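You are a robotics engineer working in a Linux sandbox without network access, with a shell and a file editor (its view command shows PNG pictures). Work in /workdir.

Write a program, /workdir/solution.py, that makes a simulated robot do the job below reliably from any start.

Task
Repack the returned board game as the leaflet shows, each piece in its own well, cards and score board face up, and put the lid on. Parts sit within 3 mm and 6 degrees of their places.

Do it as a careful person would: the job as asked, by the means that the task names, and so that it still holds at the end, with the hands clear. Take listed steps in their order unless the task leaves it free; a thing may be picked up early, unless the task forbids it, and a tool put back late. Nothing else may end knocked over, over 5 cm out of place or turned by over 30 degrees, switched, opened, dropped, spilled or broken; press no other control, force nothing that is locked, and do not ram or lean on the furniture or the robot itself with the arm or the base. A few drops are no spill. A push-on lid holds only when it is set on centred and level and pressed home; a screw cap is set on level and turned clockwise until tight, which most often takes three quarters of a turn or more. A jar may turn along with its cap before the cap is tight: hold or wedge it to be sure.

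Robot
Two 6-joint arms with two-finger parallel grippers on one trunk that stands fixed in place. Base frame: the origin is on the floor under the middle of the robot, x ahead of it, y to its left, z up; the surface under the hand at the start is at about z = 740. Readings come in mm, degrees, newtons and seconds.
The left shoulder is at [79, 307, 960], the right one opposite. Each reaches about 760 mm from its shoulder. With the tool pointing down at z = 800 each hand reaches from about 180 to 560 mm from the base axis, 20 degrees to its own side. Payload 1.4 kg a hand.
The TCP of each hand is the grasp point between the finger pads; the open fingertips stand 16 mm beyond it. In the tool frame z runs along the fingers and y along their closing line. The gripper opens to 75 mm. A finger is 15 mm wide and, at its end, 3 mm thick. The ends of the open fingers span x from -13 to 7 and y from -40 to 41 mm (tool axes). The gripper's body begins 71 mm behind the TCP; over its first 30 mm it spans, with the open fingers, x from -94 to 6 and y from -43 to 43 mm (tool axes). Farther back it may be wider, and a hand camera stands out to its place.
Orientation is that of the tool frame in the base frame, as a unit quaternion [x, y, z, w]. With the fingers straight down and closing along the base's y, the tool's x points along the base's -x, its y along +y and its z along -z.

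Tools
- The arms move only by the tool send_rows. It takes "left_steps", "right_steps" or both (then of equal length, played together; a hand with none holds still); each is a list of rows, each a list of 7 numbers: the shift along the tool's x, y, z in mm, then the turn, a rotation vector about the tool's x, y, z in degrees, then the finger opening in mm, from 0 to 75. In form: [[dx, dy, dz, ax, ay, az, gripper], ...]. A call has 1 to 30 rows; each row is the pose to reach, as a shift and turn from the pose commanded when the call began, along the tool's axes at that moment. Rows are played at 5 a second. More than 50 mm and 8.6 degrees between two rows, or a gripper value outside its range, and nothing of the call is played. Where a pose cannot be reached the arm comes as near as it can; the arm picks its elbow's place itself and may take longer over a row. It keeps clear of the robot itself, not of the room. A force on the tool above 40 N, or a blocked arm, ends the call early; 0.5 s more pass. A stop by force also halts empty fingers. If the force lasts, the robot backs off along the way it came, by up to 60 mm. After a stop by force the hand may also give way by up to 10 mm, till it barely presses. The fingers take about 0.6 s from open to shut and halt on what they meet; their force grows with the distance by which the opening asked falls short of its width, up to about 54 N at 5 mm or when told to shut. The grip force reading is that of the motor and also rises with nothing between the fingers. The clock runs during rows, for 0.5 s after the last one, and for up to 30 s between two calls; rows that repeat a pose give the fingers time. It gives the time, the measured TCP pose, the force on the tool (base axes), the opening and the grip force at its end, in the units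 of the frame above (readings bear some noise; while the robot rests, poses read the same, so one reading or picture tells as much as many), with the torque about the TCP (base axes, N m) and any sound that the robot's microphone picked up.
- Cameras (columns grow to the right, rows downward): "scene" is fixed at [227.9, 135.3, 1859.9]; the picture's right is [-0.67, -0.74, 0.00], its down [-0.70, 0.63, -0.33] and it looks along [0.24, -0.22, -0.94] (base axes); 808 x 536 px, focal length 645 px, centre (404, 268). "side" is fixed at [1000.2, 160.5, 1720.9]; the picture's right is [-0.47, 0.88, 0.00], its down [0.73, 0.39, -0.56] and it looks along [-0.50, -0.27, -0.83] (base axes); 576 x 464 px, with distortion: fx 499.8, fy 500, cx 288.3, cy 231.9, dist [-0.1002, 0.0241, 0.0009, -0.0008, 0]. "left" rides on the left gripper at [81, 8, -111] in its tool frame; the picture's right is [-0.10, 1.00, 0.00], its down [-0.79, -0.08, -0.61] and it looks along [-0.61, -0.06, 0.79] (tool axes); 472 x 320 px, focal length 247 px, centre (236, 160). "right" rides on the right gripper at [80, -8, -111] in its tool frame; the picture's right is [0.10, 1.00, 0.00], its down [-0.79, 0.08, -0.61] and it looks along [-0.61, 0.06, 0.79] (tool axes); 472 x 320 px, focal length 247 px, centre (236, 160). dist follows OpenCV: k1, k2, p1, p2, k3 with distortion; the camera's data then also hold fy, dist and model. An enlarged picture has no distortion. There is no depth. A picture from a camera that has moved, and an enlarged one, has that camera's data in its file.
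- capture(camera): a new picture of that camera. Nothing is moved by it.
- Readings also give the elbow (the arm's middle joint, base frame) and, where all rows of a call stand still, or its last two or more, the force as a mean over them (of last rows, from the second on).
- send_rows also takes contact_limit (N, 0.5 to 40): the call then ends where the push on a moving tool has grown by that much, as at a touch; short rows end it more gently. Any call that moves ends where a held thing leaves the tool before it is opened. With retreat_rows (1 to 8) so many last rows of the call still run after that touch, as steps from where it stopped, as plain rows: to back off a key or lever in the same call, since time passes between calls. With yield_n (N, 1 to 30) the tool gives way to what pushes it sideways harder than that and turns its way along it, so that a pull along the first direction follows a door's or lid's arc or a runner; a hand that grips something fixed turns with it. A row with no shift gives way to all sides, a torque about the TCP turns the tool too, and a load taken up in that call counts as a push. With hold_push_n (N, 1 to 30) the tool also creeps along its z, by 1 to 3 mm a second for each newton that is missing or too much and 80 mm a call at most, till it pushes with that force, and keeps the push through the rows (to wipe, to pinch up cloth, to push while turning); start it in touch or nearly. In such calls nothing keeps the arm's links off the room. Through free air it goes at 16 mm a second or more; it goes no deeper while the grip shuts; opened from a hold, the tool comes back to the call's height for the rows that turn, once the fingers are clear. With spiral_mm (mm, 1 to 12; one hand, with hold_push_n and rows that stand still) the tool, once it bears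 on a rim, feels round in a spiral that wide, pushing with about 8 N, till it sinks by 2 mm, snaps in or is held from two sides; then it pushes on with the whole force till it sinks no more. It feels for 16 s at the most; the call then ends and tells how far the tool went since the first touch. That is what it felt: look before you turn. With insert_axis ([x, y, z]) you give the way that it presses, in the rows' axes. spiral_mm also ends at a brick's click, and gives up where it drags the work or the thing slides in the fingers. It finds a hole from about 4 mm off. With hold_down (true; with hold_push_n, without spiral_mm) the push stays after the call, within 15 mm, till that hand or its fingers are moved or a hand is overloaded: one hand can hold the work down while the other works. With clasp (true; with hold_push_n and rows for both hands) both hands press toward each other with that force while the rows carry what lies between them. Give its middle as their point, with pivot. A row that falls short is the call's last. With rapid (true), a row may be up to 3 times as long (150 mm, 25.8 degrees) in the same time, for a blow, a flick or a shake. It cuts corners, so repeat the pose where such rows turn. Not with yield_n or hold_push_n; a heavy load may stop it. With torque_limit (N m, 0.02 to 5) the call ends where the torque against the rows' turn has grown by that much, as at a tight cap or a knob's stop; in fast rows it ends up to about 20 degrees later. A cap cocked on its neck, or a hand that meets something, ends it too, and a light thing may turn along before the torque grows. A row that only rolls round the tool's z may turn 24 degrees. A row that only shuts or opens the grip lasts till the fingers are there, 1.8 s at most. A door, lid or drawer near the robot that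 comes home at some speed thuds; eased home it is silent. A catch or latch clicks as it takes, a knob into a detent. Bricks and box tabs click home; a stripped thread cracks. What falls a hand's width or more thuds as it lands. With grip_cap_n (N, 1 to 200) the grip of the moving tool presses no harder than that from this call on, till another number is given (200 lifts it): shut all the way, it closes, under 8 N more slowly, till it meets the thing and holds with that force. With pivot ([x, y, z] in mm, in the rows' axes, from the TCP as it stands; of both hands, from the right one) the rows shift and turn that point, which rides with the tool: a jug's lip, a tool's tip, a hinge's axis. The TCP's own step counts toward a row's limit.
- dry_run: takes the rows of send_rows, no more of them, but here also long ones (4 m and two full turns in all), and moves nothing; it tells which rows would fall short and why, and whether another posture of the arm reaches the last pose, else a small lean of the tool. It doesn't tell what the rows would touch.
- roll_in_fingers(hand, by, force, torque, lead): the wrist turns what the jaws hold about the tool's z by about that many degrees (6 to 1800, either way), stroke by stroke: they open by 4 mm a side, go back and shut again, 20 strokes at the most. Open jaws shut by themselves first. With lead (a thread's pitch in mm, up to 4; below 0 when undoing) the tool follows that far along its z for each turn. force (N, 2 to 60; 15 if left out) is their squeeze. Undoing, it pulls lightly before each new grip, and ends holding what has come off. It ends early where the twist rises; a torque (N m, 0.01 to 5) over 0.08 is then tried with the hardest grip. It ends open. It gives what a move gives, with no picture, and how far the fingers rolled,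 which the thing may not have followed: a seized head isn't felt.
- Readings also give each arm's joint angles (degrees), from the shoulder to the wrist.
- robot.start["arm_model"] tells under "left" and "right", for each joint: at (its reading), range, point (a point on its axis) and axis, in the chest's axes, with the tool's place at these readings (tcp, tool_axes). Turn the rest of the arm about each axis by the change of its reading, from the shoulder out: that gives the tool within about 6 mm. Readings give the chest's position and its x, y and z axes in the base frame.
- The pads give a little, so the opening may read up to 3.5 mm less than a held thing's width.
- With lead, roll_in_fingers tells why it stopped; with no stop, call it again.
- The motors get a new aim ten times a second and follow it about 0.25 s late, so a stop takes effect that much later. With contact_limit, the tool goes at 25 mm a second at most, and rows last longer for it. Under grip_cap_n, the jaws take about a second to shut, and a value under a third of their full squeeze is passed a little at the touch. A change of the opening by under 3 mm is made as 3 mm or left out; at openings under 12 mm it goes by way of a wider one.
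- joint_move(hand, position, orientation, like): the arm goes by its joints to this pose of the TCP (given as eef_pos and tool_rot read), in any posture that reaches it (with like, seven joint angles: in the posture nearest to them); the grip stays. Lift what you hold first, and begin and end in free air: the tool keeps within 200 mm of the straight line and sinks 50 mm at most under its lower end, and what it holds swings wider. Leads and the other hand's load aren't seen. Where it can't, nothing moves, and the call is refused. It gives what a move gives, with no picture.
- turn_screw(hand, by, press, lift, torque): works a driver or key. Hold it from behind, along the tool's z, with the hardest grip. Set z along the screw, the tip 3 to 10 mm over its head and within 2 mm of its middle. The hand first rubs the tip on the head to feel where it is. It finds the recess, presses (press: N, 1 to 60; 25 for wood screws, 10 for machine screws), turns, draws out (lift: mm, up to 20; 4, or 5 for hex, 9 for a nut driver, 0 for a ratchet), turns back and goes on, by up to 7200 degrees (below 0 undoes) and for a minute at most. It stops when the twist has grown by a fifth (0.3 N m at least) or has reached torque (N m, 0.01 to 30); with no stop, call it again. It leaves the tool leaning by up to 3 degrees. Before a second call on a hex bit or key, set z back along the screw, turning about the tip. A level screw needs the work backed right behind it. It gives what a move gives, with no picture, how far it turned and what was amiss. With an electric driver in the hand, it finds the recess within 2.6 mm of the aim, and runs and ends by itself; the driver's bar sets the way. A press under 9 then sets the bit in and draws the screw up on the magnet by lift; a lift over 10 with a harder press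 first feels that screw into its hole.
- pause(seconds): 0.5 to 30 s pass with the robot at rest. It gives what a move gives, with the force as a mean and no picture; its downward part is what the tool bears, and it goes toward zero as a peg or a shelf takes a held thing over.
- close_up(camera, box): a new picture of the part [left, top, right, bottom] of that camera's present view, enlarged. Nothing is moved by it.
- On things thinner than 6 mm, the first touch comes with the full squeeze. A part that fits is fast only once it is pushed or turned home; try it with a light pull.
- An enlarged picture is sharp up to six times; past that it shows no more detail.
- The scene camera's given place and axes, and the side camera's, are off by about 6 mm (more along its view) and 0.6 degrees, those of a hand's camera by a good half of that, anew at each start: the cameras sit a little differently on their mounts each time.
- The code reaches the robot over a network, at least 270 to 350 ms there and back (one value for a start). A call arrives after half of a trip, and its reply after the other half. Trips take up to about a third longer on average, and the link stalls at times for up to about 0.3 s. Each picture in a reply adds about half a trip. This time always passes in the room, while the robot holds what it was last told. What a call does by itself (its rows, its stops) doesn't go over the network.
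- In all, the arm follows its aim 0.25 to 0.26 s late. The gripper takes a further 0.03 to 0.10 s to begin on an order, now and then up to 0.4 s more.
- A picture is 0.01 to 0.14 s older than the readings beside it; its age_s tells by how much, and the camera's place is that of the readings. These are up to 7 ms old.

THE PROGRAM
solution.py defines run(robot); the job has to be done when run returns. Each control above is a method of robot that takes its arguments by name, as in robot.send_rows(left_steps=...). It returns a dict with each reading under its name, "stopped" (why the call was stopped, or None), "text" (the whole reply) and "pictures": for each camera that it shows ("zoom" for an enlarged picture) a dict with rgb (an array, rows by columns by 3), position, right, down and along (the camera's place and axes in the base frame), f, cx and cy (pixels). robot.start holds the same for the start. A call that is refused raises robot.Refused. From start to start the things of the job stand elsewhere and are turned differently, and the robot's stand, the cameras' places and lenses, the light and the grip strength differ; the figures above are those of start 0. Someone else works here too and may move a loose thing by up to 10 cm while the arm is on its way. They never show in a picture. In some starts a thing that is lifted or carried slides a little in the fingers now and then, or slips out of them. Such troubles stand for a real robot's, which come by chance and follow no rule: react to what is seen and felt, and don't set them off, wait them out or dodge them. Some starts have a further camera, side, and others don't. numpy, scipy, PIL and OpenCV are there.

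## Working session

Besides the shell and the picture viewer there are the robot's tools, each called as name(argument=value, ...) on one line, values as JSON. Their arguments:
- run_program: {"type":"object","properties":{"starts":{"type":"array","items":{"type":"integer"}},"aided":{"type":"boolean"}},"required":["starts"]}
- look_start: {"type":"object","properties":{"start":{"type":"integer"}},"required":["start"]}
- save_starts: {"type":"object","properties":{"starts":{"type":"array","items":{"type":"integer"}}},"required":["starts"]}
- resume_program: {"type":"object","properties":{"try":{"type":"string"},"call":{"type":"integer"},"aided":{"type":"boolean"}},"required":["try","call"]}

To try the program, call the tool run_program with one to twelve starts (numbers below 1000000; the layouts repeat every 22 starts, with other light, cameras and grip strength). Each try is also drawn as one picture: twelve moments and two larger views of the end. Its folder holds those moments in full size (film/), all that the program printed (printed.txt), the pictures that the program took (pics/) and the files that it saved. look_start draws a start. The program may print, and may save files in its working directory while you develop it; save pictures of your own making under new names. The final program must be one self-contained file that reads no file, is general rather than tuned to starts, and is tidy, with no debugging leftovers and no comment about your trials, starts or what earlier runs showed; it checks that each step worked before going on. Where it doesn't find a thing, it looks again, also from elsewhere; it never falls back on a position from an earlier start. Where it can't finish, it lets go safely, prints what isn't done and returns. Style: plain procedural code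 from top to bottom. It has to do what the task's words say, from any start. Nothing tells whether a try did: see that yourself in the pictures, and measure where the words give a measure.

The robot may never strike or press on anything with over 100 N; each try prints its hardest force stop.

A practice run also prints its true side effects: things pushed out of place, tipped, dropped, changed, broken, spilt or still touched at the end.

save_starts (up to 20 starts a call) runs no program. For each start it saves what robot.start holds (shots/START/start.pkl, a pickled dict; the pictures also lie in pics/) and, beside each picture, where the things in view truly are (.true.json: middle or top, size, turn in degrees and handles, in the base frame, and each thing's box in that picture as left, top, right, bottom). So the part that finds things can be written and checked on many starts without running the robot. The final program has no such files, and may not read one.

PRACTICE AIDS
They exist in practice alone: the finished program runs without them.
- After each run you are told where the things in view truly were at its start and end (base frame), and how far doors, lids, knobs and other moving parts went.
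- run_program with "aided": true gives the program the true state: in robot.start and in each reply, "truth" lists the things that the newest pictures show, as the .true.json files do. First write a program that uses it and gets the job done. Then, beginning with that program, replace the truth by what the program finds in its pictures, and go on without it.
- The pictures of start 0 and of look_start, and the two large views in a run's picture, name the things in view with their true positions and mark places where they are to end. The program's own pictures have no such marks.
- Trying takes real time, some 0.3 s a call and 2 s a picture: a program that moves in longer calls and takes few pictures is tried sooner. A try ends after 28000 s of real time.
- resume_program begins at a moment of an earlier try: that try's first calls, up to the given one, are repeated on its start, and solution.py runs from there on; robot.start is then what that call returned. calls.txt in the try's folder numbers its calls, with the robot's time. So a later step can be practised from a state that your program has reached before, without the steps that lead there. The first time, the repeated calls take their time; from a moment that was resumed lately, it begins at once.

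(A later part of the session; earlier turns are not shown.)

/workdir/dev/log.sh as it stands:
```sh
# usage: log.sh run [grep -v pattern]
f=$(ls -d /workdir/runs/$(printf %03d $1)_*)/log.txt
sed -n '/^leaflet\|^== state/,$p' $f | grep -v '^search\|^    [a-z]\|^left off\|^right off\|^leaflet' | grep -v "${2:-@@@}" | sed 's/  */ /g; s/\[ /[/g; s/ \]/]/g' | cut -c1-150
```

```bash
cd /workdir; ls; wc -l src/*; sh dev/log.sh 27 | tail -60
```

```text
dev
pics
runs
shots
solution.py
src
start0
v
   99 src/p0_head.py
  106 src/p1_arm.py
  157 src/p2_things.py
  146 src/p3_belief.py
  329 src/p4_sight.py
  253 src/p5_motion.py
  204 src/p6_search.py
  115 src/p7_plan.py
  243 src/p8_pieces.py
  322 src/p9_box.py
   58 src/pz_run.py
 2032 total
 fit 188 right second die f673 n38 share 1.00 step [0.08 -0.07 -0.05] [0.16 -0.02 0.02] chi 0.7 
 fit 189 right box f673 n58 share 0.98 step [-0.14 -0.27 -0.97] [-0.08 0.03 0.01] chi 1.7 
 look [-1.56 0.16 -0.71] [-2.33 0.51 -1.47] [-6.5 -7.4 6.1]
 fit 190 right second die f673 n76 share 0.79 step [-0.07 -0.18 0.1] [-1.84 -0.06 0.06] chi 1.2 
 fit 191 right box f673 n67 share 0.90 step [-0.71 0.21 0.03] [-0.04 0.04 0.05] chi 1.1 
 look [-1.58 2.04 -0.84] [-0.69 -0.71 1.41] [-7.7 -10. 1.3]
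 fit 192 right second die f672 n76 share 0.89 step [0.06 -0.07 0.11] [-0.93 -0.07 0.12] chi 0.9 
 fit 193 right box f672 n69 share 0.97 step [-0.15 0.35 0.73] [0.04 -0.07 -0.01] chi 1.4 
 look [-1.86 1.46 -0.38] [-0.45 -0.06 2.39] [5.4 6.7 -2.3]
 fit 194 right second die f672 n76 share 0.95 step [0. -0.04 0.08] [-0.89 -0.04 0.02] chi 0.5 
 fit 195 right box f672 n65 share 0.86 step [0.05 0.56 0.75] [0.07 -0.09 0.08] chi 1.5 
 look [-1.59 2.71 -0.48] [-0.96 0.37 1.75] [5.7 7.6 -2.7]
 fit 196 right second die f671 n31 share 0.97 step [0.05 0.14 0.12] [0.02 -0.2 0.1] chi 1.1 
 fit 197 right box f671 n68 share 0.94 step [0.07 -0.54 -0.06] [-0.06 0.02 -0.09] chi 0.7 
 look [-2.32 0.1 -0.16] [1.37 -0.83 -2.75] [-1.7 -1.3 1.9]
 fit 198 right second die f672 n77 share 1.00 step [-0.03 -0.24 0.07] [-0.24 -0.01 0.05] chi 0.8 
 fit 199 right box f672 n70 share 0.96 step [-0.07 -0.32 -0.01] [-0.06 -0.01 -0.06] chi 0.6 
 look [-0.42 0.27 -0.09] [-1.66 -0.45 2.39] [-7.1 -8.4 0.7]
 fit 200 right second die f670 n76 share 0.97 step [-0.02 -0.08 0.06] [-0.63 0. 0.02] chi 0.4 
 fit 201 right box f670 n70 share 0.97 step [-0.41 0.05 0.15] [-0.01 0.02 -0.03] chi 0.8 
 look [-0.45 0.96 -0.19] [-1.67 -0.42 2.45] [-3.9 -4.1 1.3]
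 fit 202 right second die f670 n77 share 0.88 step [-0. 0. 0.06] [-0.19 0.05 0.16] chi 0.4 
 fit 203 right box f670 n71 share 0.94 step [-0.25 -0.04 -0.08] [-0.03 -0. 0.01] chi 0.5 
 look [-0.38 1.15 -0.07] [-1.04 -0.83 3.29] [-5.9 -8.9 0.4]
 fit 204 right second die f670 n32 share 1.00 step [0. 0.18 -0.03] [-0.08 -0.09 0.] chi 0.6 
 fit 205 right box f670 n60 share 0.97 step [-0.67 -0.13 -0.7] [-0.11 0.08 0.07] chi 1.4 
 look [-0.67 0.98 -0.29] [-0.31 -0.71 -4.22] [0.7 -0.5 4.9]
 fit 206 right second die f671 n32 share 0.97 step [-0.01 0.11 -0.09] [0.05 -0.02 -0.02] chi 0.3 
 fit 207 right box f671 n65 share 0.97 step [-0.03 -0.01 -0.16] [0.01 0.05 0.02] chi 0.8 
 look [-0.73 0.94 -0.32] [-0.2 -0.74 -4.27] [0.7 -0.5 4.9]
 fit 208 right box f301 n205 share 0.99 step [-0.26 0.54 0.73] [0.09 -0.02 0.13] chi 1.6 
 fit 209 right box f1036 n69 share 0.88 step [-0.1 -0.09 0.03] [-0.01 0.02 0.] chi 0.5 
 fit 210 right second die f1036 n102 share 0.84 step [0.11 0.88 0.23] [-0.2 1.46 1.87] chi 1.9 
SEAT second die True [0.86 -0.12 0.23] [1.44 0.18 1.87] t=649/315
== state 384
PACK green pawn 0.0 left 0.0 t=649/316
 again green pawn 0.93 [1.5 0.75 0. -0.02 -0.02 -0.]
 fit 211 left green pawn f896 n133 share 0.96 step [2.14 0.98 0.85] [0.28 -0.33 0.] chi 1.9 
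 fit 212 left green pawn f1187 n139 share 0.93 step [0.59 0.26 1.01] [0.11 -0.28 0.01] chi 1.7 
 fit 213 left green pawn f1049 n143 share 0.93 step [0.4 0.35 0.59] [0.07 -0.15 0.01] chi 1.1 
 grip error [0.09 -0.73 -0.55 -0.29 0.75 0.55]
 width 12.8 14
 fit 214 left green pawn f1043 n77 share 1.00 step [-0.54 -0.55 1.34] [0.19 0.83 0.01] chi 1.7 
 fit 215 left green pawn f1039 n77 share 0.91 step [-0.14 -0.13 0.37] [0.03 -0.12 0.] chi 0.5 
 fit 216 left box f304 n400 share 0.87 step [-0.9 -1.92 -0.08] [-0.08 0.04 0.11] chi 2.6 
 fit 217 left box f247 n306 share 0.98 step [-0.41 -1.1 -0.12] [-0.03 0.01 0.08] chi 2.1 
 fit 218 left green pawn f1036 n77 share 0.38 step [-0.16 -0.07 0.36] [0.06 0.16 -0.] chi 0.9 REJECT
 fit 219 left green pawn f1036 n74 share 0.35 step [-0.61 -0.44 1.31] [0.76 -0.04 -0.] chi 0.6 REJECT
 fit 220 left green pawn f1036 n74 share 0.35 step [-0.87 -0.67 1.85] [1.03 -0.29 0.] chi 0.4 REJECT
TROUBLE the green pawn is not where it was t=690/333
== state 452
TROUBLE not found: green pawn t=780/375
== state 496
TROUBLE not found: green pawn t=862/411
== state 541
TROUBLE not found: green pawn t=947/447
== state 588
TROUBLE not found: green pawn t=1031/485
== state 632
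TROUBLE not found: green pawn t=1114/521
```

```bash
cd /workdir; cat src/p0_head.py src/p1_arm.py src/p2_things.py
```

```text
"""Repack a board game as its leaflet shows and put the lid on.

The program finds the things in the pictures, measures how far the arms and
cameras lie from their readings, pulls the box within reach of both hands, sets
each piece into its well under the eye of the hand camera, and lifts the lid on
between both hands. Every step is checked, and is done again if it went wrong.

Lengths are in mm and angles in radians. Poses are 4x4 matrices.
"""
from types import SimpleNamespace as Record

import cv2
import numpy as np
from numpy.linalg import inv, norm
from scipy.linalg import block_diag
from scipy.spatial.transform import Rotation

DEG = np.pi / 180
TABLE = 740.0
HANDS = {"left": 1, "right": -1}
X, Y, Z = 0, 1, 2


class Trouble(Exception):
    """A step did not work out: let go, look again and start it afresh."""


# ---------------------------------------------------------------- geometry

def shift(x=0.0, y=0.0, z=0.0):
    pose = np.eye(4)
    pose[:3, 3] = x, y, z
    return pose


def turn(axis, angle):
    """The pose, or stack of poses, that turns about an axis."""
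    angle = np.asarray(angle, float)
    pose = np.tile(np.eye(4), angle.shape + (1, 1))
    i, j = (axis + 1) % 3, (axis + 2) % 3
    pose[..., i, i] = pose[..., j, j] = np.cos(angle)
    pose[..., j, i] = np.sin(angle)
    pose[..., i, j] = -np.sin(angle)
    return pose


def on_table(x, y, yaw=0.0):
    return shift(x, y, TABLE) @ turn(Z, yaw)


def raised(pose, height):
    return shift(z=height) @ pose


def carry(pose, points):
    """Points of a frame, as seen from outside it."""
    return np.asarray(points, float) @ np.swapaxes(pose[..., :3, :3], -1, -2) + pose[..., None, :3, 3]


def as_step(pose):
    """A pose as six numbers: its shift and its rotation vector."""
    return np.r_[pose[:3, 3], Rotation.from_matrix(pose[:3, :3]).as_rotvec()]


def as_pose(step):
    pose = shift(*step[:3])
    pose[:3, :3] = Rotation.from_rotvec(step[3:]).as_matrix()
    return pose


def adjoint(pose):
    """Carries a small step from inside a frame to outside it."""
    axes = pose[:3, :3]
    return np.block([[axes, np.cross(pose[:3, 3], axes.T).T], [np.zeros((3, 3)), axes]])


def between(start, end, mm, degrees):
    """Poses on the straight way from start (left out) to end, in steps no longer than given."""
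    step = as_step(inv(start) @ end)
    count = int(max(1, np.ceil(norm(step[:3]) / mm), np.ceil(norm(step[3:]) / (degrees * DEG))))
    return [start @ as_pose(step * k / count) for k in range(1, count + 1)]


def yaw_of(pose):
    return np.arctan2(-pose[0, 1], pose[1, 1])


def wrapped(angle):
    return (angle + np.pi) % (2 * np.pi) - np.pi


def ramp(value, zero, one):
    return np.clip((value - zero) / (one - zero), 0, 1)


def around(count, span=2 * np.pi):
    return np.arange(count) * span / count


# ---------------------------------------------------------------- the arms

DOWN = np.diag([-1.0, 1, -1, 1])
UPPER_ARM, FOREARM, FOREARM_RISE, WRIST_LINK = 264.0, 245.0, 60.0, 74.0
WRIST_TO_TCP = np.array([-44.0, 0, -166.3])
JOINT_AXES = (Z, Y, Y, Y, X, Z)
JOINT_LOW = np.array([-148, -88, 22, -88, 2, -118]) * DEG
JOINT_HIGH = np.array([173, 118, 175, 88, 178, 118]) * DEG
EASY_MARGIN = np.array([20, 15, 30, 15, 20, 20])
PARKED = np.array([-80, -5, 100, 85, 90, 0]) * DEG
LINK_MASSES = ((1, (0, 0, 132), 1.24), (2, (120, 0, 55), 0.85), (3, (0, 0, -50), 0.46),
               (4, (0, 0, -20), 0.35), (5, (-5, 0, -70), 0.65))

# A finger in slices across the tool's z: z, least x, and thickness.
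FINGER = np.array([(16, -4.5, 2.9), (0, -18.5, 5.4), (-12, -25.6, 7.4), (-39, -60, 17), (-52, -94, 23), (-70, -94, 23)])
FINGER_FRONT = 6.5
PAD = np.array([0.0, 0, 10])


def shoulder(hand):
    return np.array([60.0, 300 * HANDS[hand], 960])


def joint_signs(hand):
    return np.array([-HANDS[hand], 1, 1, 1, HANDS[hand], HANDS[hand]])


def link_poses(hand, joints):
    """The frames of the six joints and, last, of the tool."""
    angles = (joints - np.array([0, 0, 90, 90, 90, 0]) * DEG) * joint_signs(hand)
    links = (shoulder(hand), (20, 0, 0), (0, 0, UPPER_ARM), (FOREARM, 0, FOREARM_RISE), (0, 0, -WRIST_LINK), (0, 0, 0))
    poses = [np.eye(4)]
    for link, axis, angle in zip(links, JOINT_AXES, angles):
        poses.append(poses[-1] @ shift(*link) @ turn(axis, angle))
    return poses[1:] + [poses[-1] @ shift(*WRIST_TO_TCP) @ DOWN]


def tool_at(hand, joints):
    return link_poses(hand, joints)[-1]


def joints_for(hand, tool):
    """The joint angles for a tool pose or a stack of them; nan where the arm is too short."""
    flange = tool @ DOWN
    wrist = tool[..., :3, 3] - flange[..., :3, :3] @ WRIST_TO_TCP - shoulder(hand)
    bearing = np.arctan2(wrist[..., 1], wrist[..., 0])
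    local = turn(Z, -bearing) @ flange
    pitch = np.arctan2(local[..., 0, 2], local[..., 2, 2])
    lean = np.arcsin(np.clip(-local[..., 1, 2], -1, 1))
    roll = np.arctan2(local[..., 1, 0], local[..., 1, 1])
    out = np.hypot(wrist[..., 0], wrist[..., 1]) - 20 + WRIST_LINK * np.sin(pitch)
    up = wrist[..., 2] + WRIST_LINK * np.cos(pitch)
    forearm = np.hypot(FOREARM, FOREARM_RISE)
    cosine = (out ** 2 + up ** 2 - UPPER_ARM ** 2 - forearm ** 2) / (2 * UPPER_ARM * forearm)
    bend = np.arccos(np.where(np.abs(cosine) <= 1, cosine, np.nan))
    second = np.arctan2(out, up) - np.arctan2(forearm * np.sin(bend), UPPER_ARM + forearm * np.cos(bend))
    third = bend + np.arctan2(FOREARM_RISE, FOREARM)
    side = HANDS[hand]
    return np.stack([-side * bearing, second, third, pitch + np.pi - second - third,
                     np.pi / 2 + side * lean, side * roll], -1)


def stand_gap(hand, tools):
    """How far tool poses are from those that the robot refuses as too near its own stand."""
    points = carry(tools, [(80, 0, -111), (-44, 0, -166), (-44, 0, -95), (0, 0, 0), (-80, 0, -60)])
    shelf = norm(np.maximum(points[..., ::2] - (182, 869), 0), axis=-1)
    foot = np.hypot(norm(points[..., :2] - shoulder(hand)[:2], axis=-1), np.maximum(points[..., 2] - 988, 0)) - 76
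    return (np.minimum(shelf, foot) - (2, 11, 56, 9, 4)).min(-1)


def weight_torques(hand, joints):
    """What the arm's own weight puts on each joint, in N m."""
    poses = link_poses(hand, joints)
    torques = np.zeros(6)
    for link, point, mass in LINK_MASSES:
        middle = carry(poses[link], [point])[0]
        for j in range(link + 1):
            lever, axis = (middle - poses[j][:3, 3]) / 1000, poses[j][:3, JOINT_AXES[j]]
            torques[j] += 9.81 * mass * (axis[1] * lever[0] - axis[0] * lever[1])
    return torques * joint_signs(hand)


def finger_piece(slices, side, opening):
    return np.array([(x, side * (opening / 2 + y), z)
                     for z, back, thick in slices for x in (back, FINGER_FRONT) for y in (0, thick)])


def hand_pieces(opening):
    """The hand as convex pieces, the two fingertips first."""
    fingers = [finger_piece(slices, side, opening) for slices in (FINGER[:3], FINGER[2:]) for side in (1, -1)]
    return fingers + [shift(-46, 0, -90)[:3, 3] + block(108, 124, 44)]


def hand_points(opening):
    """Balls that cover the hand where it could touch something: rows of x, y, z and radius."""
    heights = np.r_[16:-20:-3.0, -20:-53:-6.0]
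    back, thick = (np.interp(-heights, -FINGER[:, 0], FINGER[:, k]) for k in (1, 2))
    balls = [(x, side * (opening / 2 + y), z, 0) for z, b, t in zip(heights, back, thick)
             for side in (1, -1) for x in (b, FINGER_FRONT) for y in (0, t)]
    balls += [(x, side * (opening / 2 + y), z, 0) for side in (1, -1)
              for x, y, z in ((1, 1, 16), (-76, 0, -46), (-76, 20, -46), (-94, 0, -52), (-94, 23, -52))]
    balls += [(x, y, -80, 10) for x in (-88, -58, -30, 0) for y in (-52, -26, 0, 26, 52)]
    balls += [(80, 0, -113, 16), (50, 0, -122, 12), (20, 0, -130, 12), (-44, 0, -130, 50), (-44, 0, -185, 45)]
    return np.array(balls)


# ---------------------------------------------------------------- the game

BOX_X, BOX_Y, BOX_TOP, WALL = 110.0, 75.0, 48.0, 2.0
INSERT_TOP, FENCE_TOP, WELL_GAP = 22.0, 45.0, 1.2
LID_SIZE = np.array([226.0, 156, 32])
EVERY_WAY = turn(Z, around(24))


def block(x, y, z, rounding=0.0):
    """The corner points of a block about the origin."""
    corners = np.array([(i, j, k) for i in (-1, 1) for j in (-1, 1) for k in (-1, 1)])
    if not rounding:
        return corners * (x / 2, y / 2, z / 2)
    ways = np.array([(i, j, k) for i in range(3) for j in range(3) for k in range(3)][1:], float)
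    ways = np.unique(np.round(ways / norm(ways, axis=1)[:, None], 3), axis=0)
    return (corners[:, None] * (np.array([x, y, z]) / 2 - rounding + rounding * ways)).reshape(-1, 3)


def lathe(profile):
    """The points of a round body, from pairs of radius and height."""
    angles = around(40)
    return np.vstack([np.c_[r * np.cos(angles), r * np.sin(angles), np.full(40, z)] for r, z in profile])


def new_thing(name, size, parts, **more):
    """Parts are convex and make the outline; marks are flat colours, and lines printed frames, on top of them.

    Rests are the ways in which the thing lies on a table, turns the ways in which it looks the same.
    A grip is the tool's pose in the thing's frame with the width between the pads.
    """
    size = np.array(size, float)
    thing = Record(name=name, size=size, parts=parts, marks=[], lines=[], solids=[(np.zeros(3), size / 2)],
                   rests=[shift(z=size[2] / 2)], turns=np.eye(4)[None], grips=[], seat=None, rim=INSERT_TOP,
                   found=False, holder=None, packed=False, tries=0)
    thing.__dict__.update(more)
    thing.round = len(thing.turns) >= len(EVERY_WAY)
    return thing


def grips(height, widths, tilts=(-20, -10, 0, 10, 20, 32, 42, 49, 54.5, 58.5)):
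    """Grips with the pads at a height, for each pair of yaw and width and each tilt."""
    return [(shift(z=height) @ turn(Z, yaw * DEG) @ turn(Y, -tilt * DEG) @ DOWN @ shift(*-PAD), width)
            for yaw, width in widths for tilt in tilts]


def new_cards(colour, x):
    return new_thing(colour + " cards", (66, 45, 18), [(block(66, 45, 18, 0.8), colour)], seat=shift(x, 32, 23),
                     lines=[(block(60.2, 39.2, 3.6, 1.8) * (1, 1, 0) + (0, 0, 9), "white")],
                     turns=turn(Z, around(2)), grips=grips(5, [(0, 45), (90, 66)]))


def new_tub():
    parts = [(lathe([(18, 5.6), (18, 11.8), (16.8, 13)]), "yellow"), (lathe([(17, -13), (17.8, -12), (17.8, 5.6)]), "grey")]
    return new_thing("tub", (36, 36, 26), parts, seat=shift(78, 32, 19), turns=EVERY_WAY, grips=grips(9.5, [(0, 36)]))


def new_timer():
    caps = [(lathe([(11, 28 * s), (11, 34.3 * s), (10.3, 35 * s)]), "mint") for s in (1, -1)]
    lying = turn(Y, 90 * DEG)
    lying_grips = [(shift(-2.5) @ pose, width) for pose, width in grips(0, [(0, 21)], (70, 80, 90, 100, 110, 122, 134, 144))]
    return new_thing("timer", (22, 22, 70), caps + [(lathe([(10, -28), (10, 28)]), None)],
                     rests=[shift(z=35), raised(lying, 11)], seat=shift(62, -17, 21) @ lying,
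                     turns=np.concatenate([EVERY_WAY, EVERY_WAY @ turn(Y, np.pi)]),
                     grips=grips(0, [(0, 21)], (54, 58)) + grips(20, [(0, 21)]) + lying_grips)


def new_die(name, x):
    return new_thing(name, (18, 18, 18), [(block(18, 18, 18, 1.7), "red")], seat=shift(x, -50, 22),
                     turns=turn(Z, around(4)), grips=grips(5, [(0, 18)]),
                     marks=[(lathe([(1.9, 9)]) + (4.7 * i, 4.7 * j, 0), "white")
                            for i, j in ((0, 0), (1, 1), (1, -1), (-1, 1), (-1, -1))])


def new_pawn(colour, x):
    head = [(7 * np.sin(a), 8.6 - 7.4 * np.cos(a)) for a in np.linspace(0.3, np.pi, 12)]
    profiles = [[(8.8, -16), (9, -12), (8.4, -10.5), (6.4, -7)], [(6.4, -7), (5.1, -3)], [(5.1, -3), (4.4, 4)], head]
    return new_thing(colour + " pawn", (18, 18, 32), [(lathe(p), colour) for p in profiles], seat=shift(x, -43, 23),
                     rests=[shift(z=16), raised(turn(Y, 96 * DEG), 7.6)], turns=EVERY_WAY,
                     grips=grips(9, [(0, 14)]))


def new_board():
    stripes = [(block(188, 8, 0) + (0, y, 6), colour)
               for y, colour in ((15, "red"), (5, "yellow"), (-5, "green"), (-15, "blue"))]
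    return new_thing("score board", (200, 50, 12), [(block(200, 50, 12, 0.8), "tan")], marks=stripes,
                     seat=shift(0, 32, 39), rim=FENCE_TOP, grips=grips(3.5, [(0, 50), (180, 50)]))


def new_lid():
    marks = [(block(226, 84, 0) + (0, 36, 16), "tan"), (block(226, 72, 0) + (0, -42, 16), "teal")]
    return new_thing("lid", LID_SIZE, [(block(*LID_SIZE), "teal"), (block(226, 156, 0) + (0, 0, 16), "tan")], marks=marks,
                     seat=shift(z=BOX_TOP + WALL - LID_SIZE[2] / 2), rim=BOX_TOP)


def new_box():
    """The box's frame lies in the middle of its floor, y towards the wells of the cards."""
    solids = [((0, 0, INSERT_TOP / 2), (BOX_X - WALL, BOX_Y - WALL, INSERT_TOP / 2))]
    for s in (1, -1):
        solids += [((s * (BOX_X - 1), 0, BOX_TOP / 2), (1, BOX_Y, BOX_TOP / 2)),
                   ((0, s * (BOX_Y - 1), BOX_TOP / 2), (BOX_X, 1, BOX_TOP / 2)),
                   ((s * 104, 32, 34), (3, 31, 12)),
                   ((s * 98, 3.8, 34), (8, 2.6, 12)), ((s * 98, 60.2, 34), (8, 2.6, 12))]
    shell = block(2 * BOX_X, 2 * BOX_Y, BOX_TOP) + (0, 0, BOX_TOP / 2)
    walls = [(x, s * (BOX_Y - 1), 0) for s in (1, -1) for x in (-60, 0, 60)] + [(s * (BOX_X - 1), -35, 90) for s in (1, -1)]
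    pinches = [(shift(x, y) @ pose, width) for x, y, yaw in walls
               for pose, width in grips(38, [(yaw, WALL), (yaw + 180, WALL)], (-15, 0, 15, 30, 45))]
    return new_thing("box", (2 * BOX_X, 2 * BOX_Y, BOX_TOP), [(shell, "teal")], rests=[np.eye(4)], grips=pinches,
                     solids=[(np.array(middle, float), np.array(half, float)) for middle, half in solids])


def new_pieces():
    """What goes into the box, in the leaflet's order."""
    pawns = [new_pawn(colour, x) for colour, x in (("green", -85), ("red", -54), ("blue", -23), ("yellow", 8))]
    return [new_cards("orange", -64), new_cards("purple", 14), new_tub(), new_timer(),
            new_die("first die", 46), new_die("second die", 82), *pawns, new_board()]


def nearest_turn(thing, pose, like):
    """Of the poses in which a thing looks just as it does at one, that which is turned most like another."""
    poses = pose @ thing.turns
    return poses[np.argmax((poses[:, :3, :3] * like[:3, :3]).sum((1, 2)))]


def extent(thing, pose):
    """The least and the greatest coordinates of a thing at a pose."""
    points = carry(pose, np.vstack([points for points, _ in thing.parts]))
    return points.min(0), points.max(0)


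def rectangle_edge(x, y, z, half_x, half_y):
    """Points round a level rectangle, each with its outward direction."""
    rows = []
    for out, along, depth, length in (((1, 0), (0, 1), half_x, half_y), ((0, 1), (1, 0), half_y, half_x)):
        places = np.linspace(3 - length, length - 3, int(length / 2) + 1)
        rows += [(x + s * depth * out[0] + t * along[0], y + s * depth * out[1] + t * along[1], z,
                  s * out[0], s * out[1], 0) for s in (1, -1) for t in places]
    return np.array(rows)


def box_edges(pieces):
    """Edge points of the box, and their kinds: 0 a well's rim, 1 the wall's foot inside,
    2 and 3 the wall's top inside and outside, 4 the wall's foot outside."""
    wells = []
    for piece in pieces[:-1]:
        low, high = extent(piece, piece.seat)
        (x, y, _), (half_x, half_y, _) = (low + high) / 2, (high - low) / 2 + WELL_GAP
        if piece.round and piece.seat[2, 2] > 0.5:
            angles = around(int(2 * half_x) + 4)
            out = np.c_[np.cos(angles), np.sin(angles), 0 * angles]
            wells.append(np.c_[out * half_x + (x, y, INSERT_TOP), out])
        else:
            wells.append(rectangle_edge(x, y, INSERT_TOP, half_x, half_y))
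    groups = [np.vstack(wells)] + [rectangle_edge(0, 0, z, BOX_X - inset, BOX_Y - inset)
                                   for z, inset in ((INSERT_TOP, WALL), (BOX_TOP, WALL), (BOX_TOP, 0), (0, 0))]
    return np.vstack(groups), np.concatenate([np.full(len(group), k) for k, group in enumerate(groups)])
```

```bash
cd /workdir; cat src/p3_belief.py src/p4_sight.py
```

```text
# ---------------------------------------------------------------- what is known
# One Kalman filter holds the errors of the arms and the cameras and the poses of the things.

OFFSET_SPREAD = np.array([1, 1, 1, 3, 3, 3]) * DEG
SAG = np.array([0, 0.07, 0.07, 0.7, 0.7, 0.3]) * DEG
LASH = np.array([0.15, 0.06, 0.03, 0.05, 0.09, 0.05]) * DEG
PLAY_SPREAD = np.array([0.11, 0.08, 0.08, 0.13, 0.13, 0.13]) * DEG


def spread(mm, degrees):
    return np.r_[np.broadcast_to(mm, 3), np.broadcast_to(degrees, 3) * DEG]


def flat_spread(mm, degrees):
    """The doubt about a thing that lies on the table."""
    return spread((mm, mm, 0.2), (0.1, 0.1, degrees))


def add_unknown(w, name, value, doubt):
    w.value[name], w.index[name] = value, slice(len(w.cov), len(w.cov) + 6)
    w.cov = block_diag(w.cov, np.diag(doubt ** 2))


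def picture_pose(picture):
    pose = shift(*picture["position"])
    axes = np.stack([picture["right"], picture["down"], picture["along"]], 1)
    pose[:3, :3] = Rotation.from_matrix(axes).as_matrix()
    return pose


def read_pose(reply, hand):
    pose = shift(*reply[hand + "_eef_pos"])
    pose[:3, :3] = Rotation.from_quat(reply[hand + "_tool_rot"]).as_matrix()
    return pose


def new_world(robot):
    w = Record(robot=robot, value={}, index={}, cov=np.zeros((0, 0)), arms={}, tints={}, box=new_box(),
               lid=new_lid(), pieces=new_pieces(), leaflet=None, overview=None, work_yaw=None,
               calibrated=False, clasped=False)
    w.things = [w.box, w.lid] + w.pieces
    w.box.edges, w.box.kinds = box_edges(w.pieces)
    w.box.marks = [(block(2 * (BOX_X - WALL), 2 * (BOX_Y - WALL), 0) + (0, 0, INSERT_TOP), "grey")]
    pictures = robot.start["pictures"]
    for hand in HANDS:
        pose = read_pose(robot.start, hand)
        mount = inv(pose) @ picture_pose(pictures[hand])
        w.arms[hand] = Record(command=pose, joints=joints_for(hand, pose), mount=mount, opening=75.0,
                              width=robot.start[hand + "_gripper_width"], lead=np.zeros(6), extra=np.zeros(6),
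                              parked=False)
        add_unknown(w, hand + " offset", np.zeros(6), OFFSET_SPREAD)
        add_unknown(w, hand + " sag", SAG.copy(), 0.6 * SAG + 1e-6)
        add_unknown(w, hand + " lash", LASH.copy(), np.full(6, 0.06 * DEG))
        add_unknown(w, hand + " base", shift(*shoulder(hand)), spread(4, 0.5))
        add_unknown(w, hand + " play", np.zeros(6), PLAY_SPREAD)
        add_unknown(w, hand, mount, spread(4, 0.4))
    add_unknown(w, "scene", picture_pose(pictures["scene"]), spread((5, 5, 8), 0.6))
    for thing in w.things:
        add_unknown(w, thing.name, np.eye(4), np.ones(6))
    w.first_cov = w.cov.copy()
    return w


def note_joints(w, hand, joints):
    """Takes in a new reading; the more a joint has turned, the less is known of its play."""
    arm, at = w.arms[hand], w.index[hand + " play"]
    keep = 0.97 * np.exp(-np.abs(joints - arm.joints) / (0.8 * DEG))
    arm.lead = np.clip(arm.lead + (joints - arm.joints) / (0.2 * DEG), -1, 1)
    arm.joints = joints
    w.value[hand + " play"] *= keep
    w.cov[at] *= keep[:, None]
    w.cov[:, at] *= keep
    w.cov[at, at] += np.diag((1 - keep ** 2) * PLAY_SPREAD ** 2)


def joint_error(w, hand, joints):
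    return w.value[hand + " offset"] + w.value[hand + " sag"] * weight_torques(hand, joints)


def tool_belief(w, hand):
    """The tool's true pose, and how it changes with the unknowns."""
    read, lead = w.arms[hand].joints, w.arms[hand].lead
    loose = w.value[hand + " play"] - w.value[hand + " lash"] * lead
    poses = link_poses(hand, read + joint_error(w, hand, read) + loose)
    by_joint = np.stack([adjoint(inv(poses[-1]) @ pose)[:, 3 + axis] for pose, axis in zip(poses, JOINT_AXES)], 1)
    by_joint *= joint_signs(hand)
    slope = np.zeros((6, len(w.cov)))
    slope[:, w.index[hand + " offset"]] = slope[:, w.index[hand + " play"]] = by_joint
    slope[:, w.index[hand + " sag"]] = by_joint * weight_torques(hand, read)
    slope[:, w.index[hand + " lash"]] = -by_joint * lead
    from_base = shift(*-shoulder(hand)) @ poses[-1]
    slope[:, w.index[hand + " base"]] = adjoint(inv(from_base))
    return w.value[hand + " base"] @ from_base, slope


def belief(w, name, holder):
    """The pose of a camera or thing, which may ride on a hand, and how it changes with the unknowns."""
    base, slope = tool_belief(w, holder) if holder else (np.eye(4), np.zeros((6, len(w.cov))))
    if name is None:
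        return base, slope
    slope = adjoint(inv(w.value[name])) @ slope
    slope[:, w.index[name]] += np.eye(6)
    return base @ w.value[name], slope


def tool_pose(w, hand):
    return tool_belief(w, hand)[0]


def camera_belief(w, camera):
    return belief(w, camera, camera if camera in HANDS else None)


def pose_of(w, thing):
    return belief(w, thing.name, thing.holder)[0] if thing.holder else w.value[thing.name]


def loosen(w, thing, doubt):
    """Adds doubt about a thing's pose, along the axes of its holder or else of the base."""
    axes, at = w.value[thing.name][:3, :3], w.index[thing.name]
    inward = block_diag(axes.T, axes.T)
    inward[5] *= 0.01 if thing.round else 1
    w.cov[at, at] += inward @ np.diag(doubt ** 2) @ inward.T


def suppose(w, thing, pose, doubt, holder=None):
    """Forgets what was known of a thing and takes it to be at a pose."""
    at = w.index[thing.name]
    w.cov[at] = w.cov[:, at] = 0
    w.value[thing.name] = inv(tool_pose(w, holder)) @ pose if holder else pose.copy()
    thing.found, thing.holder = True, holder
    loosen(w, thing, doubt)


def learn(w, slope, prior, step, information):
    """Takes in a fitted step of a relative pose, with the information that the picture gave on it."""
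    weight = inv(prior)
    gain = w.cov @ slope.T
    change = gain @ weight @ step
    w.cov -= gain @ (weight - weight @ inv(information + weight) @ weight) @ gain.T
    w.cov = (w.cov + w.cov.T) / 2
    for name, at in w.index.items():
        value = w.value[name]
        w.value[name] = value + change[at] if value.ndim == 1 else value @ as_pose(change[at])


# ---------------------------------------------------------------- pictures

# Hue and its tolerance in degrees, and the saturations between which a colour comes to count.
COLOURS = {"red": (-10, 22, 0.2, 0.4), "orange": (-58, 16, 0.15, 0.35), "yellow": (-85, 13, 0.3, 0.55),
           "tan": (-68, 24, 0.1, 0.22), "green": (-147, 22, 0.4, 0.56), "teal": (160, 26, 0.15, 0.3),
           "blue": (136, 24, 0.2, 0.4), "purple": (61, 32, 0.07, 0.2)}
MAT_TINT, MAT_FROM_WHITE = np.array([-0.15, -0.29]), np.array([-0.21, -0.16])
# How red, green and blue change outwards across each kind of edge of the box.
BOX_CUES = np.array([[0.5, 0.5, 0], [-0.8, 0, 0.3], [-0.8, 0, 0.3], [0.7, 0.3, -0.6], [0.7, 0.3, -0.8]])


def chroma(rgb):
    logs = np.log(rgb + 8)
    return logs[..., ::2] - logs[..., 1:2]


def likeness(view, rgb, colour):
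    """How much each pixel looks like a colour, from 0 to 1."""
    from_mat = chroma(rgb) - view.tint
    tone = from_mat + MAT_FROM_WHITE
    saturation, level = norm(tone, axis=-1), rgb[..., 1] / view.level
    if colour == "mat":
        return ramp(norm(from_mat, axis=-1), 0.2, 0.11)
    if colour == "mint":
        pale = ramp(norm(tone - 1.4 * MAT_FROM_WHITE, axis=-1), 0.26, 0.18) * ramp(level, 1.1, 1.22)
        return np.maximum(pale, likeness(view, rgb, "green"))
    if colour == "white":
        return ramp(saturation, 0.24, 0.16) * ramp(level, 1.05, 1.3)
    if colour == "grey":
        return ramp(saturation, 0.22, 0.14) * ramp(level, 0.2, 0.35)
    if colour == "dark":
        return ramp(saturation, 0.4, 0.25) * ramp(level, 0.75, 0.55) * ramp(norm(from_mat, axis=-1), 0.08, 0.16)
    hue, tolerance, faint, clear = COLOURS[colour]
    off = np.abs(wrapped(np.arctan2(tone[..., 1], tone[..., 0]) - hue * DEG)) / DEG
    return ramp(saturation, faint, clear) * ramp(off, 1.4 * tolerance, 0.8 * tolerance)


def new_view(w, camera, picture):
    rgb = cv2.GaussianBlur(np.asarray(picture["rgb"], np.float32), (0, 0), 0.7)
    view = Record(camera=camera, rgb=rgb, f=picture["f"], centre=np.array([picture["cx"], picture["cy"]]),
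                  size=np.array(rgb.shape[1::-1]), joints=None)
    if camera in HANDS:
        joints = joints_for(camera, picture_pose(picture) @ inv(w.arms[camera].mount))
        view.joints = joints if np.isfinite(joints).all() else w.arms[camera].joints
        note_joints(w, camera, view.joints)
    sample = rgb[::4, ::4]
    tones = chroma(sample)
    mat = (norm(tones - MAT_TINT, axis=-1) < 0.17) & (sample[..., 1] > 50)
    if mat.mean() > 0.15:
        w.tints[camera] = np.median(tones[mat], 0), np.median(sample[mat, 1])
    view.tint, view.level = w.tints.get(camera, (MAT_TINT, 125.0))
    return view


def take_view(w, camera):
    return new_view(w, camera, w.robot.capture(camera=camera)["pictures"][camera])


def project(view, points):
    """Pixels of points given in the camera's frame."""
    return view.centre + view.f * points[..., :2] / np.maximum(points[..., 2:], 5)


def take_close_view(w, camera, points, margin):
    """An enlarged picture of the points and a margin in mm around them."""
    first = w.robot.start["pictures"][camera]
    size = np.array(first["rgb"].shape[1::-1])
    local = carry(inv(camera_belief(w, camera)[0]), points)
    pixels = project(Record(f=first["f"], centre=np.array([first["cx"], first["cy"]])), local)
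    low, high = np.clip(pixels.min(0), 0, size), np.clip(pixels.max(0), 0, size)
    share = max(1 / 6, ((high - low + 2 * margin * first["f"] / max(local[:, 2].mean(), 50)) / size).max())
    if share > 0.85:
        return take_view(w, camera)
    corner = np.clip((low + high - share * size) / 2, 0, size * (1 - share))
    reply = w.robot.close_up(camera=camera, box=np.r_[corner, corner + share * size].tolist())
    return new_view(w, camera, reply["pictures"]["zoom"])


def view_of(w, camera, thing, margin=8.0):
    return take_close_view(w, camera, carry(pose_of(w, thing), np.vstack([p for p, _ in thing.parts])), margin)


def sample(view, pixels):
    flat = (pixels.reshape(len(pixels), -1, 2) - 0.5).astype(np.float32)
    rgb = cv2.remap(view.rgb, flat, None, cv2.INTER_LINEAR, borderMode=cv2.BORDER_REPLICATE)
    return rgb.reshape(pixels.shape[:-1] + (3,))


def hull(pixels):
    """The indices of the corners of a convex outline, and the outward normals of its sides."""
    order = cv2.convexHull(pixels.astype(np.float32), returnPoints=False).ravel()
    sides = np.roll(pixels[order], -1, 0) - pixels[order]
    return order, sides[:, ::-1] * (1, -1) / (norm(sides, axis=1)[:, None] + 1e-9)


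def outside(pixels, outline):
    """How far pixels lie outside the convex outline of other pixels; below 0 inside it."""
    order, normals = hull(outline)
    return (pixels @ normals.T - (outline[order] * normals).sum(1)).max(-1)


def hand_outlines(w, view):
    """The outlines of the hands that may hide something in a picture."""
    to_camera = inv(camera_belief(w, view.camera)[0])
    outlines = []
    for hand, arm in w.arms.items():
        if hand == view.camera or not (arm.parked or view.camera in HANDS):
            pieces = hand_pieces(arm.width)
            if hand != view.camera:
                pieces += [block(130, 110, 170) + (-44, 0, -190), block(100, 40, 40) + (50, 0, -118)]
            outlines += [project(view, carry(to_camera @ tool_pose(w, hand), piece)) for piece in pieces]
    return outlines


def in_sight(view, pixels, outlines, margin):
    free = ((pixels > margin) & (pixels < view.size - margin)).all(-1)
    for outline in outlines:
        free &= outside(pixels, outline) > margin
    return free


def solids_of(w, things):
    """The blocks that make up things, as pairs of a pose and half sizes."""
    return [(pose @ shift(*middle), half) for thing in things if thing.found
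            for pose in [pose_of(w, thing)] for middle, half in thing.solids]


def blocked(points, eye, solids):
    """Which points are hidden from an eye by solids."""
    hidden = np.zeros(len(points), bool)
    for pose, half in solids:
        local = carry(inv(pose), np.vstack([points, eye]))
        ray = local[-1] - local[:-1] + 1e-9
        a, b = (0.2 - half - local[:-1]) / ray, (half - 0.2 - local[:-1]) / ray
        enter, leave = np.minimum(a, b).max(1), np.maximum(a, b).min(1)
        hidden |= (leave > np.maximum(enter, 0)) & (enter < 1)
    return hidden


# ---------------------------------------------------------------- matching coloured shapes

def match(w, view, thing, poses, reach, facing=False, from_above=False, ground="mat"):
    """Slides a thing's coloured shape over a picture, level or facing the camera, by up to reach.

    The poses share one place. Gives the best few pairs of a score from 0 to 1 and a pose.
    """
    camera = camera_belief(w, view.camera)[0]
    plane = shift(*poses[0][:3, 3])
    if facing:
        plane[:3, :3] = camera[:3, :3]
    else:
        plane[2, 3] = extent(thing, poses[0])[1][2] - thing.size.min() / 5
    eye = np.array([0, 0, 1e5]) if from_above else (inv(plane) @ camera)[:3, 3]
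    cell = np.sqrt(thing.size[:2].prod()) / (9 if from_above else 24)
    cell = min(cell, 6.0 if from_above else 2.5)
    marks = [(points, colour) for points, colour in thing.marks if np.ptp(points[:, 0]) > 3 * cell]
    shapes = []
    for pose in poses:
        parts = sorted(thing.parts, key=lambda part: -norm(carry(pose, part[0]).mean(0) - camera[:3, 3]))
        local = [(carry(inv(plane) @ pose, points), colour) for points, colour in parts + marks]
        shapes.append([((eye + (p - eye) * eye[2] / (eye[2] - p[:, 2:]))[:, :2] / cell, colour) for p, colour in local])
    gap, ring = (1.5, 3.5) if from_above else (1, 5)
    half = int(min(max(np.abs(p).max() for shape in shapes for p, _ in shape), 120) + ring + 1)
    moves = (np.broadcast_to(reach, 2) / cell).astype(int) + 1
    grid = np.meshgrid(*[np.arange(-half - m, half + m + 1) * cell for m in moves], [0.0])
    points = carry(inv(camera) @ plane, np.stack(grid, -1)[:, :, 0])
    pixels = project(view, points)
    seen = in_sight(view, pixels, hand_outlines(w, view), 1) & (points[..., 2] > 20)
    if from_above:
        rgb = sample(view, pixels)
        view = Record(tint=view.tint, level=cv2.medianBlur(rgb[..., 1].astype(np.uint8), 41) + 1.0)
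    else:
        blur = 0.4 * cell * view.f / norm(eye)
        rgb = sample(Record(rgb=cv2.GaussianBlur(view.rgb, (0, 0), blur)), pixels)
    colours = sorted({colour for _, colour in thing.parts + marks if colour})
    glare = 0.5 * likeness(view, rgb, "white")
    layers = [likeness(view, rgb, colour) for colour in colours]
    backdrop = (1 - np.max(layers, 0)) * (likeness(view, rgb, "mat") if ground == "mat" else 1)
    layers = [np.maximum(layer, glare) for layer in layers]

    def total(layer, mask):
        return cv2.matchTemplate((layer * seen).astype(np.float32), mask.astype(np.float32), cv2.TM_CCORR)

    scores = []
    for shape in shapes:
        labels = np.zeros((2 * half + 1, 2 * half + 1), np.uint8)
        for outline, colour in shape:
            corners = cv2.convexHull(np.round((outline + half) * 16).astype(np.int32))
            if colour:
                cv2.fillConvexPoly(labels, corners, 1 + colours.index(colour), shift=4)
            else:
                labels[(cv2.fillConvexPoly(labels * 0, corners, 1, shift=4) > 0) & (labels == 0)] = 255
        body = (labels > 0) & (labels < 255)
        distance = cv2.distanceTransform((labels == 0).astype(np.uint8), cv2.DIST_L2, 3)
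        rim = (distance > gap) & (distance <= ring)
        inner = sum(total(layer, labels == 1 + k) for k, layer in enumerate(layers))
        scores.append(inner / np.maximum(total(1, body), 0.4 * body.sum())
                      * total(backdrop, rim) / np.maximum(total(1, rim), 0.3 * rim.sum()))
    best, which = np.max(scores, 0), np.argmax(scores, 0)
    matches = []
    for _ in range(4):
        row, column = np.unravel_index(best.argmax(), best.shape)
        move = plane[:3, :2] @ (np.array([column, row]) - moves) * cell
        matches.append((float(best[row, column]), shift(*move) @ poses[which[row, column]]))
        cv2.circle(best, (int(column), int(row)), int(thing.size[:2].min() / cell), 0, -1)
    return matches


# ---------------------------------------------------------------- fitting edges

def outline_points(view, thing, pose):
    """Points on a thing's outline in its own frame, their outward normals in the picture, and their parts."""
    outlines = [project(view, carry(pose, points)) for points, _ in thing.parts + thing.lines]
    sharp = view.f / norm(pose[:3, 3]) > 2
    spacing = max(2.0, 0.06 * np.sqrt(thing.size[:2].prod()) * view.f / max(norm(pose[:3, 3]), 120) / 2)
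    found = []
    for k, ((points, colour), outline) in enumerate(zip(thing.parts + thing.lines * int(sharp), outlines)):
        if colour is None:
            continue
        order, normals = hull(outline)
        ahead = np.roll(order, -1)
        ends = np.r_[0, np.cumsum(norm(outline[ahead] - outline[order], axis=1))]
        places = np.interp(np.linspace(0, ends[-1], int(np.clip(ends[-1] / spacing, 8, 500)), endpoint=False) + 0.5,
                           ends, np.arange(len(ends)))
        side = np.minimum(places.astype(int), len(order) - 1)
        samples = points[order[side]] + (places - side)[:, None] * (points[ahead[side]] - points[order[side]])
        pixels, keep = project(view, carry(pose, samples)), np.ones(len(samples), bool)
        for j, (other, other_colour) in enumerate(thing.parts):
            nearer = norm(carry(pose, other).mean(0)) < norm(carry(pose, points).mean(0))
            if j != k < len(thing.parts) and (nearer or other_colour == colour):
                keep &= outside(pixels, outlines[j]) > -0.3
        found.append((samples[keep], normals[side[keep]], np.full(keep.sum(), k)))
    return [np.concatenate(column) for column in zip(*found)]


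def box_points(view, box, pose):
    """The same for the edges of the box that stand out from where it is seen, with their kinds."""
    eye, points, out, kinds = inv(pose)[:3, 3], box.edges[:, :3], box.edges[:, 3:], box.kinds
    facing = ((eye - points) * out).sum(1) > 0
    keep = np.where((kinds == 1) | (kinds == 3), ~facing, facing | (kinds == 0))
    behind = points + (points - eye) * ((BOX_TOP - INSERT_TOP) / max(eye[2] - BOX_TOP, 1))
    keep &= (kinds != 2) | (np.abs(behind[:, :2]) < (BOX_X - 4, BOX_Y - 4)).all(1)
    keep &= ~blocked(points, eye, [(shift(*middle), half) for middle, half in box.solids])
    points, out = points[keep], out[keep]
    pixels = project(view, carry(pose, points))
    along = project(view, carry(pose, points + 0.5 * np.cross((0, 0, 1), out))) - pixels
    normals = along[:, ::-1] * (1, -1) / (norm(along, axis=1)[:, None] + 1e-9)
    normals *= np.sign(((project(view, carry(pose, points + 0.5 * out)) - pixels) * normals).sum(1))[:, None]
    return points, normals, kinds[keep]


def edge_offsets(view, thing, pixels, normals, kinds, reach):
    """How far along its normal each point's edge lies, and how clear that edge is, from 0 to 1."""
    places = np.arange(-reach - 3, reach + 3.01, 0.5)
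    line = pixels[:, None] + places[:, None] * normals[:, None]
    across = (normals[:, ::-1] * (1, -1))[:, None]
    profile = sum(sample(view, line + k * across) for k in (-1, 0, 1)) / 3
    inner, outer = profile[:, 4:-8] + 12, profile[:, 8:-4] + 12
    change, places = 2 * (outer - inner) / (outer + inner), places[6:-6]
    if thing.name == "box":
        strength = (change * BOX_CUES[kinds][:, None]).sum(-1)
    else:
        own, printed = np.zeros(profile.shape[:2]), kinds >= len(thing.parts)
        for k in np.unique(kinds[~printed]):
            own[kinds == k] = likeness(view, profile[kinds == k], thing.parts[k][1])
        for colour in {colour for _, colour in thing.marks} | ({"white"} if thing.name else set()):
            own = np.maximum(own, 0.6 * likeness(view, profile, colour))
        gate = np.clip(own[:, :-12] - own[:, 12:], 0, 1)
        strength = norm(change - 0.6 * change.mean(-1, keepdims=True), axis=-1) * (0.2 + 0.8 * gate)
        strength[printed] = -change[printed].mean(-1)
    rows = np.arange(len(pixels))
    rank = np.minimum(strength, 0.3 + 0.2 * strength) * np.exp(-0.5 * (places / reach) ** 2)
    at = np.clip(rank.argmax(1), 1, len(places) - 2)
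    clear = ramp(strength[rows, at], 0.04, 0.18)
    slope = ((outer - inner) * (change / (outer + inner))[rows, at][:, None]).sum(-1)
    for _ in range(4):
        at = np.clip(at - 1 + np.argmax([slope[rows, at + k] for k in (-1, 0, 1)], 0), 1, len(places) - 2)
    before, peak, after = (slope[rows, at + k] for k in (-1, 0, 1))
    return places[at] + 0.5 * np.clip(0.5 * (before - after) / np.minimum(before - 2 * peak + after, -1e-9), -1, 1), clear


def fit(w, view, thing, start=None, reach=2.5, need=0.45, surprise=np.inf):
    """Fits a thing's edges to a picture, looking up to reach mm aside, and gives the share that fits.

    The filter learns from it if that share is as large as needed. A fit that lies more spreads
    from what was expected than the surprise allows counts as none.
    """
    camera, by_camera = camera_belief(w, view.camera)
    world, by_thing = belief(w, thing.name, thing.holder)
    expected = inv(camera) @ world
    slope = by_thing - adjoint(inv(expected)) @ by_camera
    prior = slope @ w.cov @ slope.T + np.diag(spread(0.08, 0.05) ** 2)
    pose = expected if start is None else inv(camera) @ start
    scale = view.f / max(norm(pose[:3, 3]), 120)
    outlines = hand_outlines(w, view) if thing.name else []
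    solids = solids_of(w, [other for other in w.things if other is not thing and thing.name])
    tolerance = max(1.0, 0.3 * scale)
    for pixels_aside in np.geomspace(max(reach * scale, 4), max(0.6 * scale, 2.5), 5):
        points, normals, kinds = (box_points if thing.name == "box" else outline_points)(view, thing, pose)
        local = carry(pose, points)
        pixels = project(view, local)
        keep = in_sight(view, pixels, outlines, max(3, scale)) & (local[:, 2] > 20)
        keep &= ~blocked(carry(camera, local), camera[:3, 3], solids)
        if keep.sum() < 12:
            return 0.0
        points, normals, pixels, kinds = points[keep], normals[keep], pixels[keep], kinds[keep]
        offsets, clear = edge_offsets(view, thing, pixels, normals, kinds, pixels_aside)
        targets, bias = (pixels * normals).sum(1) + offsets, 0
        for _ in range(3):
            local = carry(pose, points)
            errors = targets - (project(view, local) * normals).sum(1)
            pull = np.c_[normals, -(normals * local[:, :2]).sum(1) / local[:, 2]] * view.f / local[:, 2:] @ pose[:3, :3]
            rows = np.c_[pull, np.cross(points, pull)]
            weights = clear / (1 + (4 * (errors - bias) / pixels_aside) ** 2) * min(1, 40 / len(points)) / (0.4 * tolerance) ** 2
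            # Glare and blur shift all edges of one kind alike, so such a shift says little about the pose.
            members = (kinds[:, None] == np.arange(kinds.max() + 1)) * weights[:, None]
            means = (members / (members.sum(0) + (0.4 * tolerance) ** -2)).T
            bias, telling = (means @ errors)[kinds], (rows - (means @ rows)[kinds]).T * weights
            information, away = telling @ rows, as_step(inv(expected) @ pose)
            pose = pose @ as_pose(np.linalg.solve(information + inv(prior), telling @ errors - inv(prior) @ away))
    errors -= bias
    step = as_step(inv(expected) @ pose)
    share = np.mean((np.abs(errors) < tolerance) & (clear > 0.3)) * (step @ inv(prior) @ step < surprise ** 2)
    dbg_fit(w, view, thing, locals())  #DBG
    if share >= need:
        learn(w, slope, prior, step, information)
    return share
```

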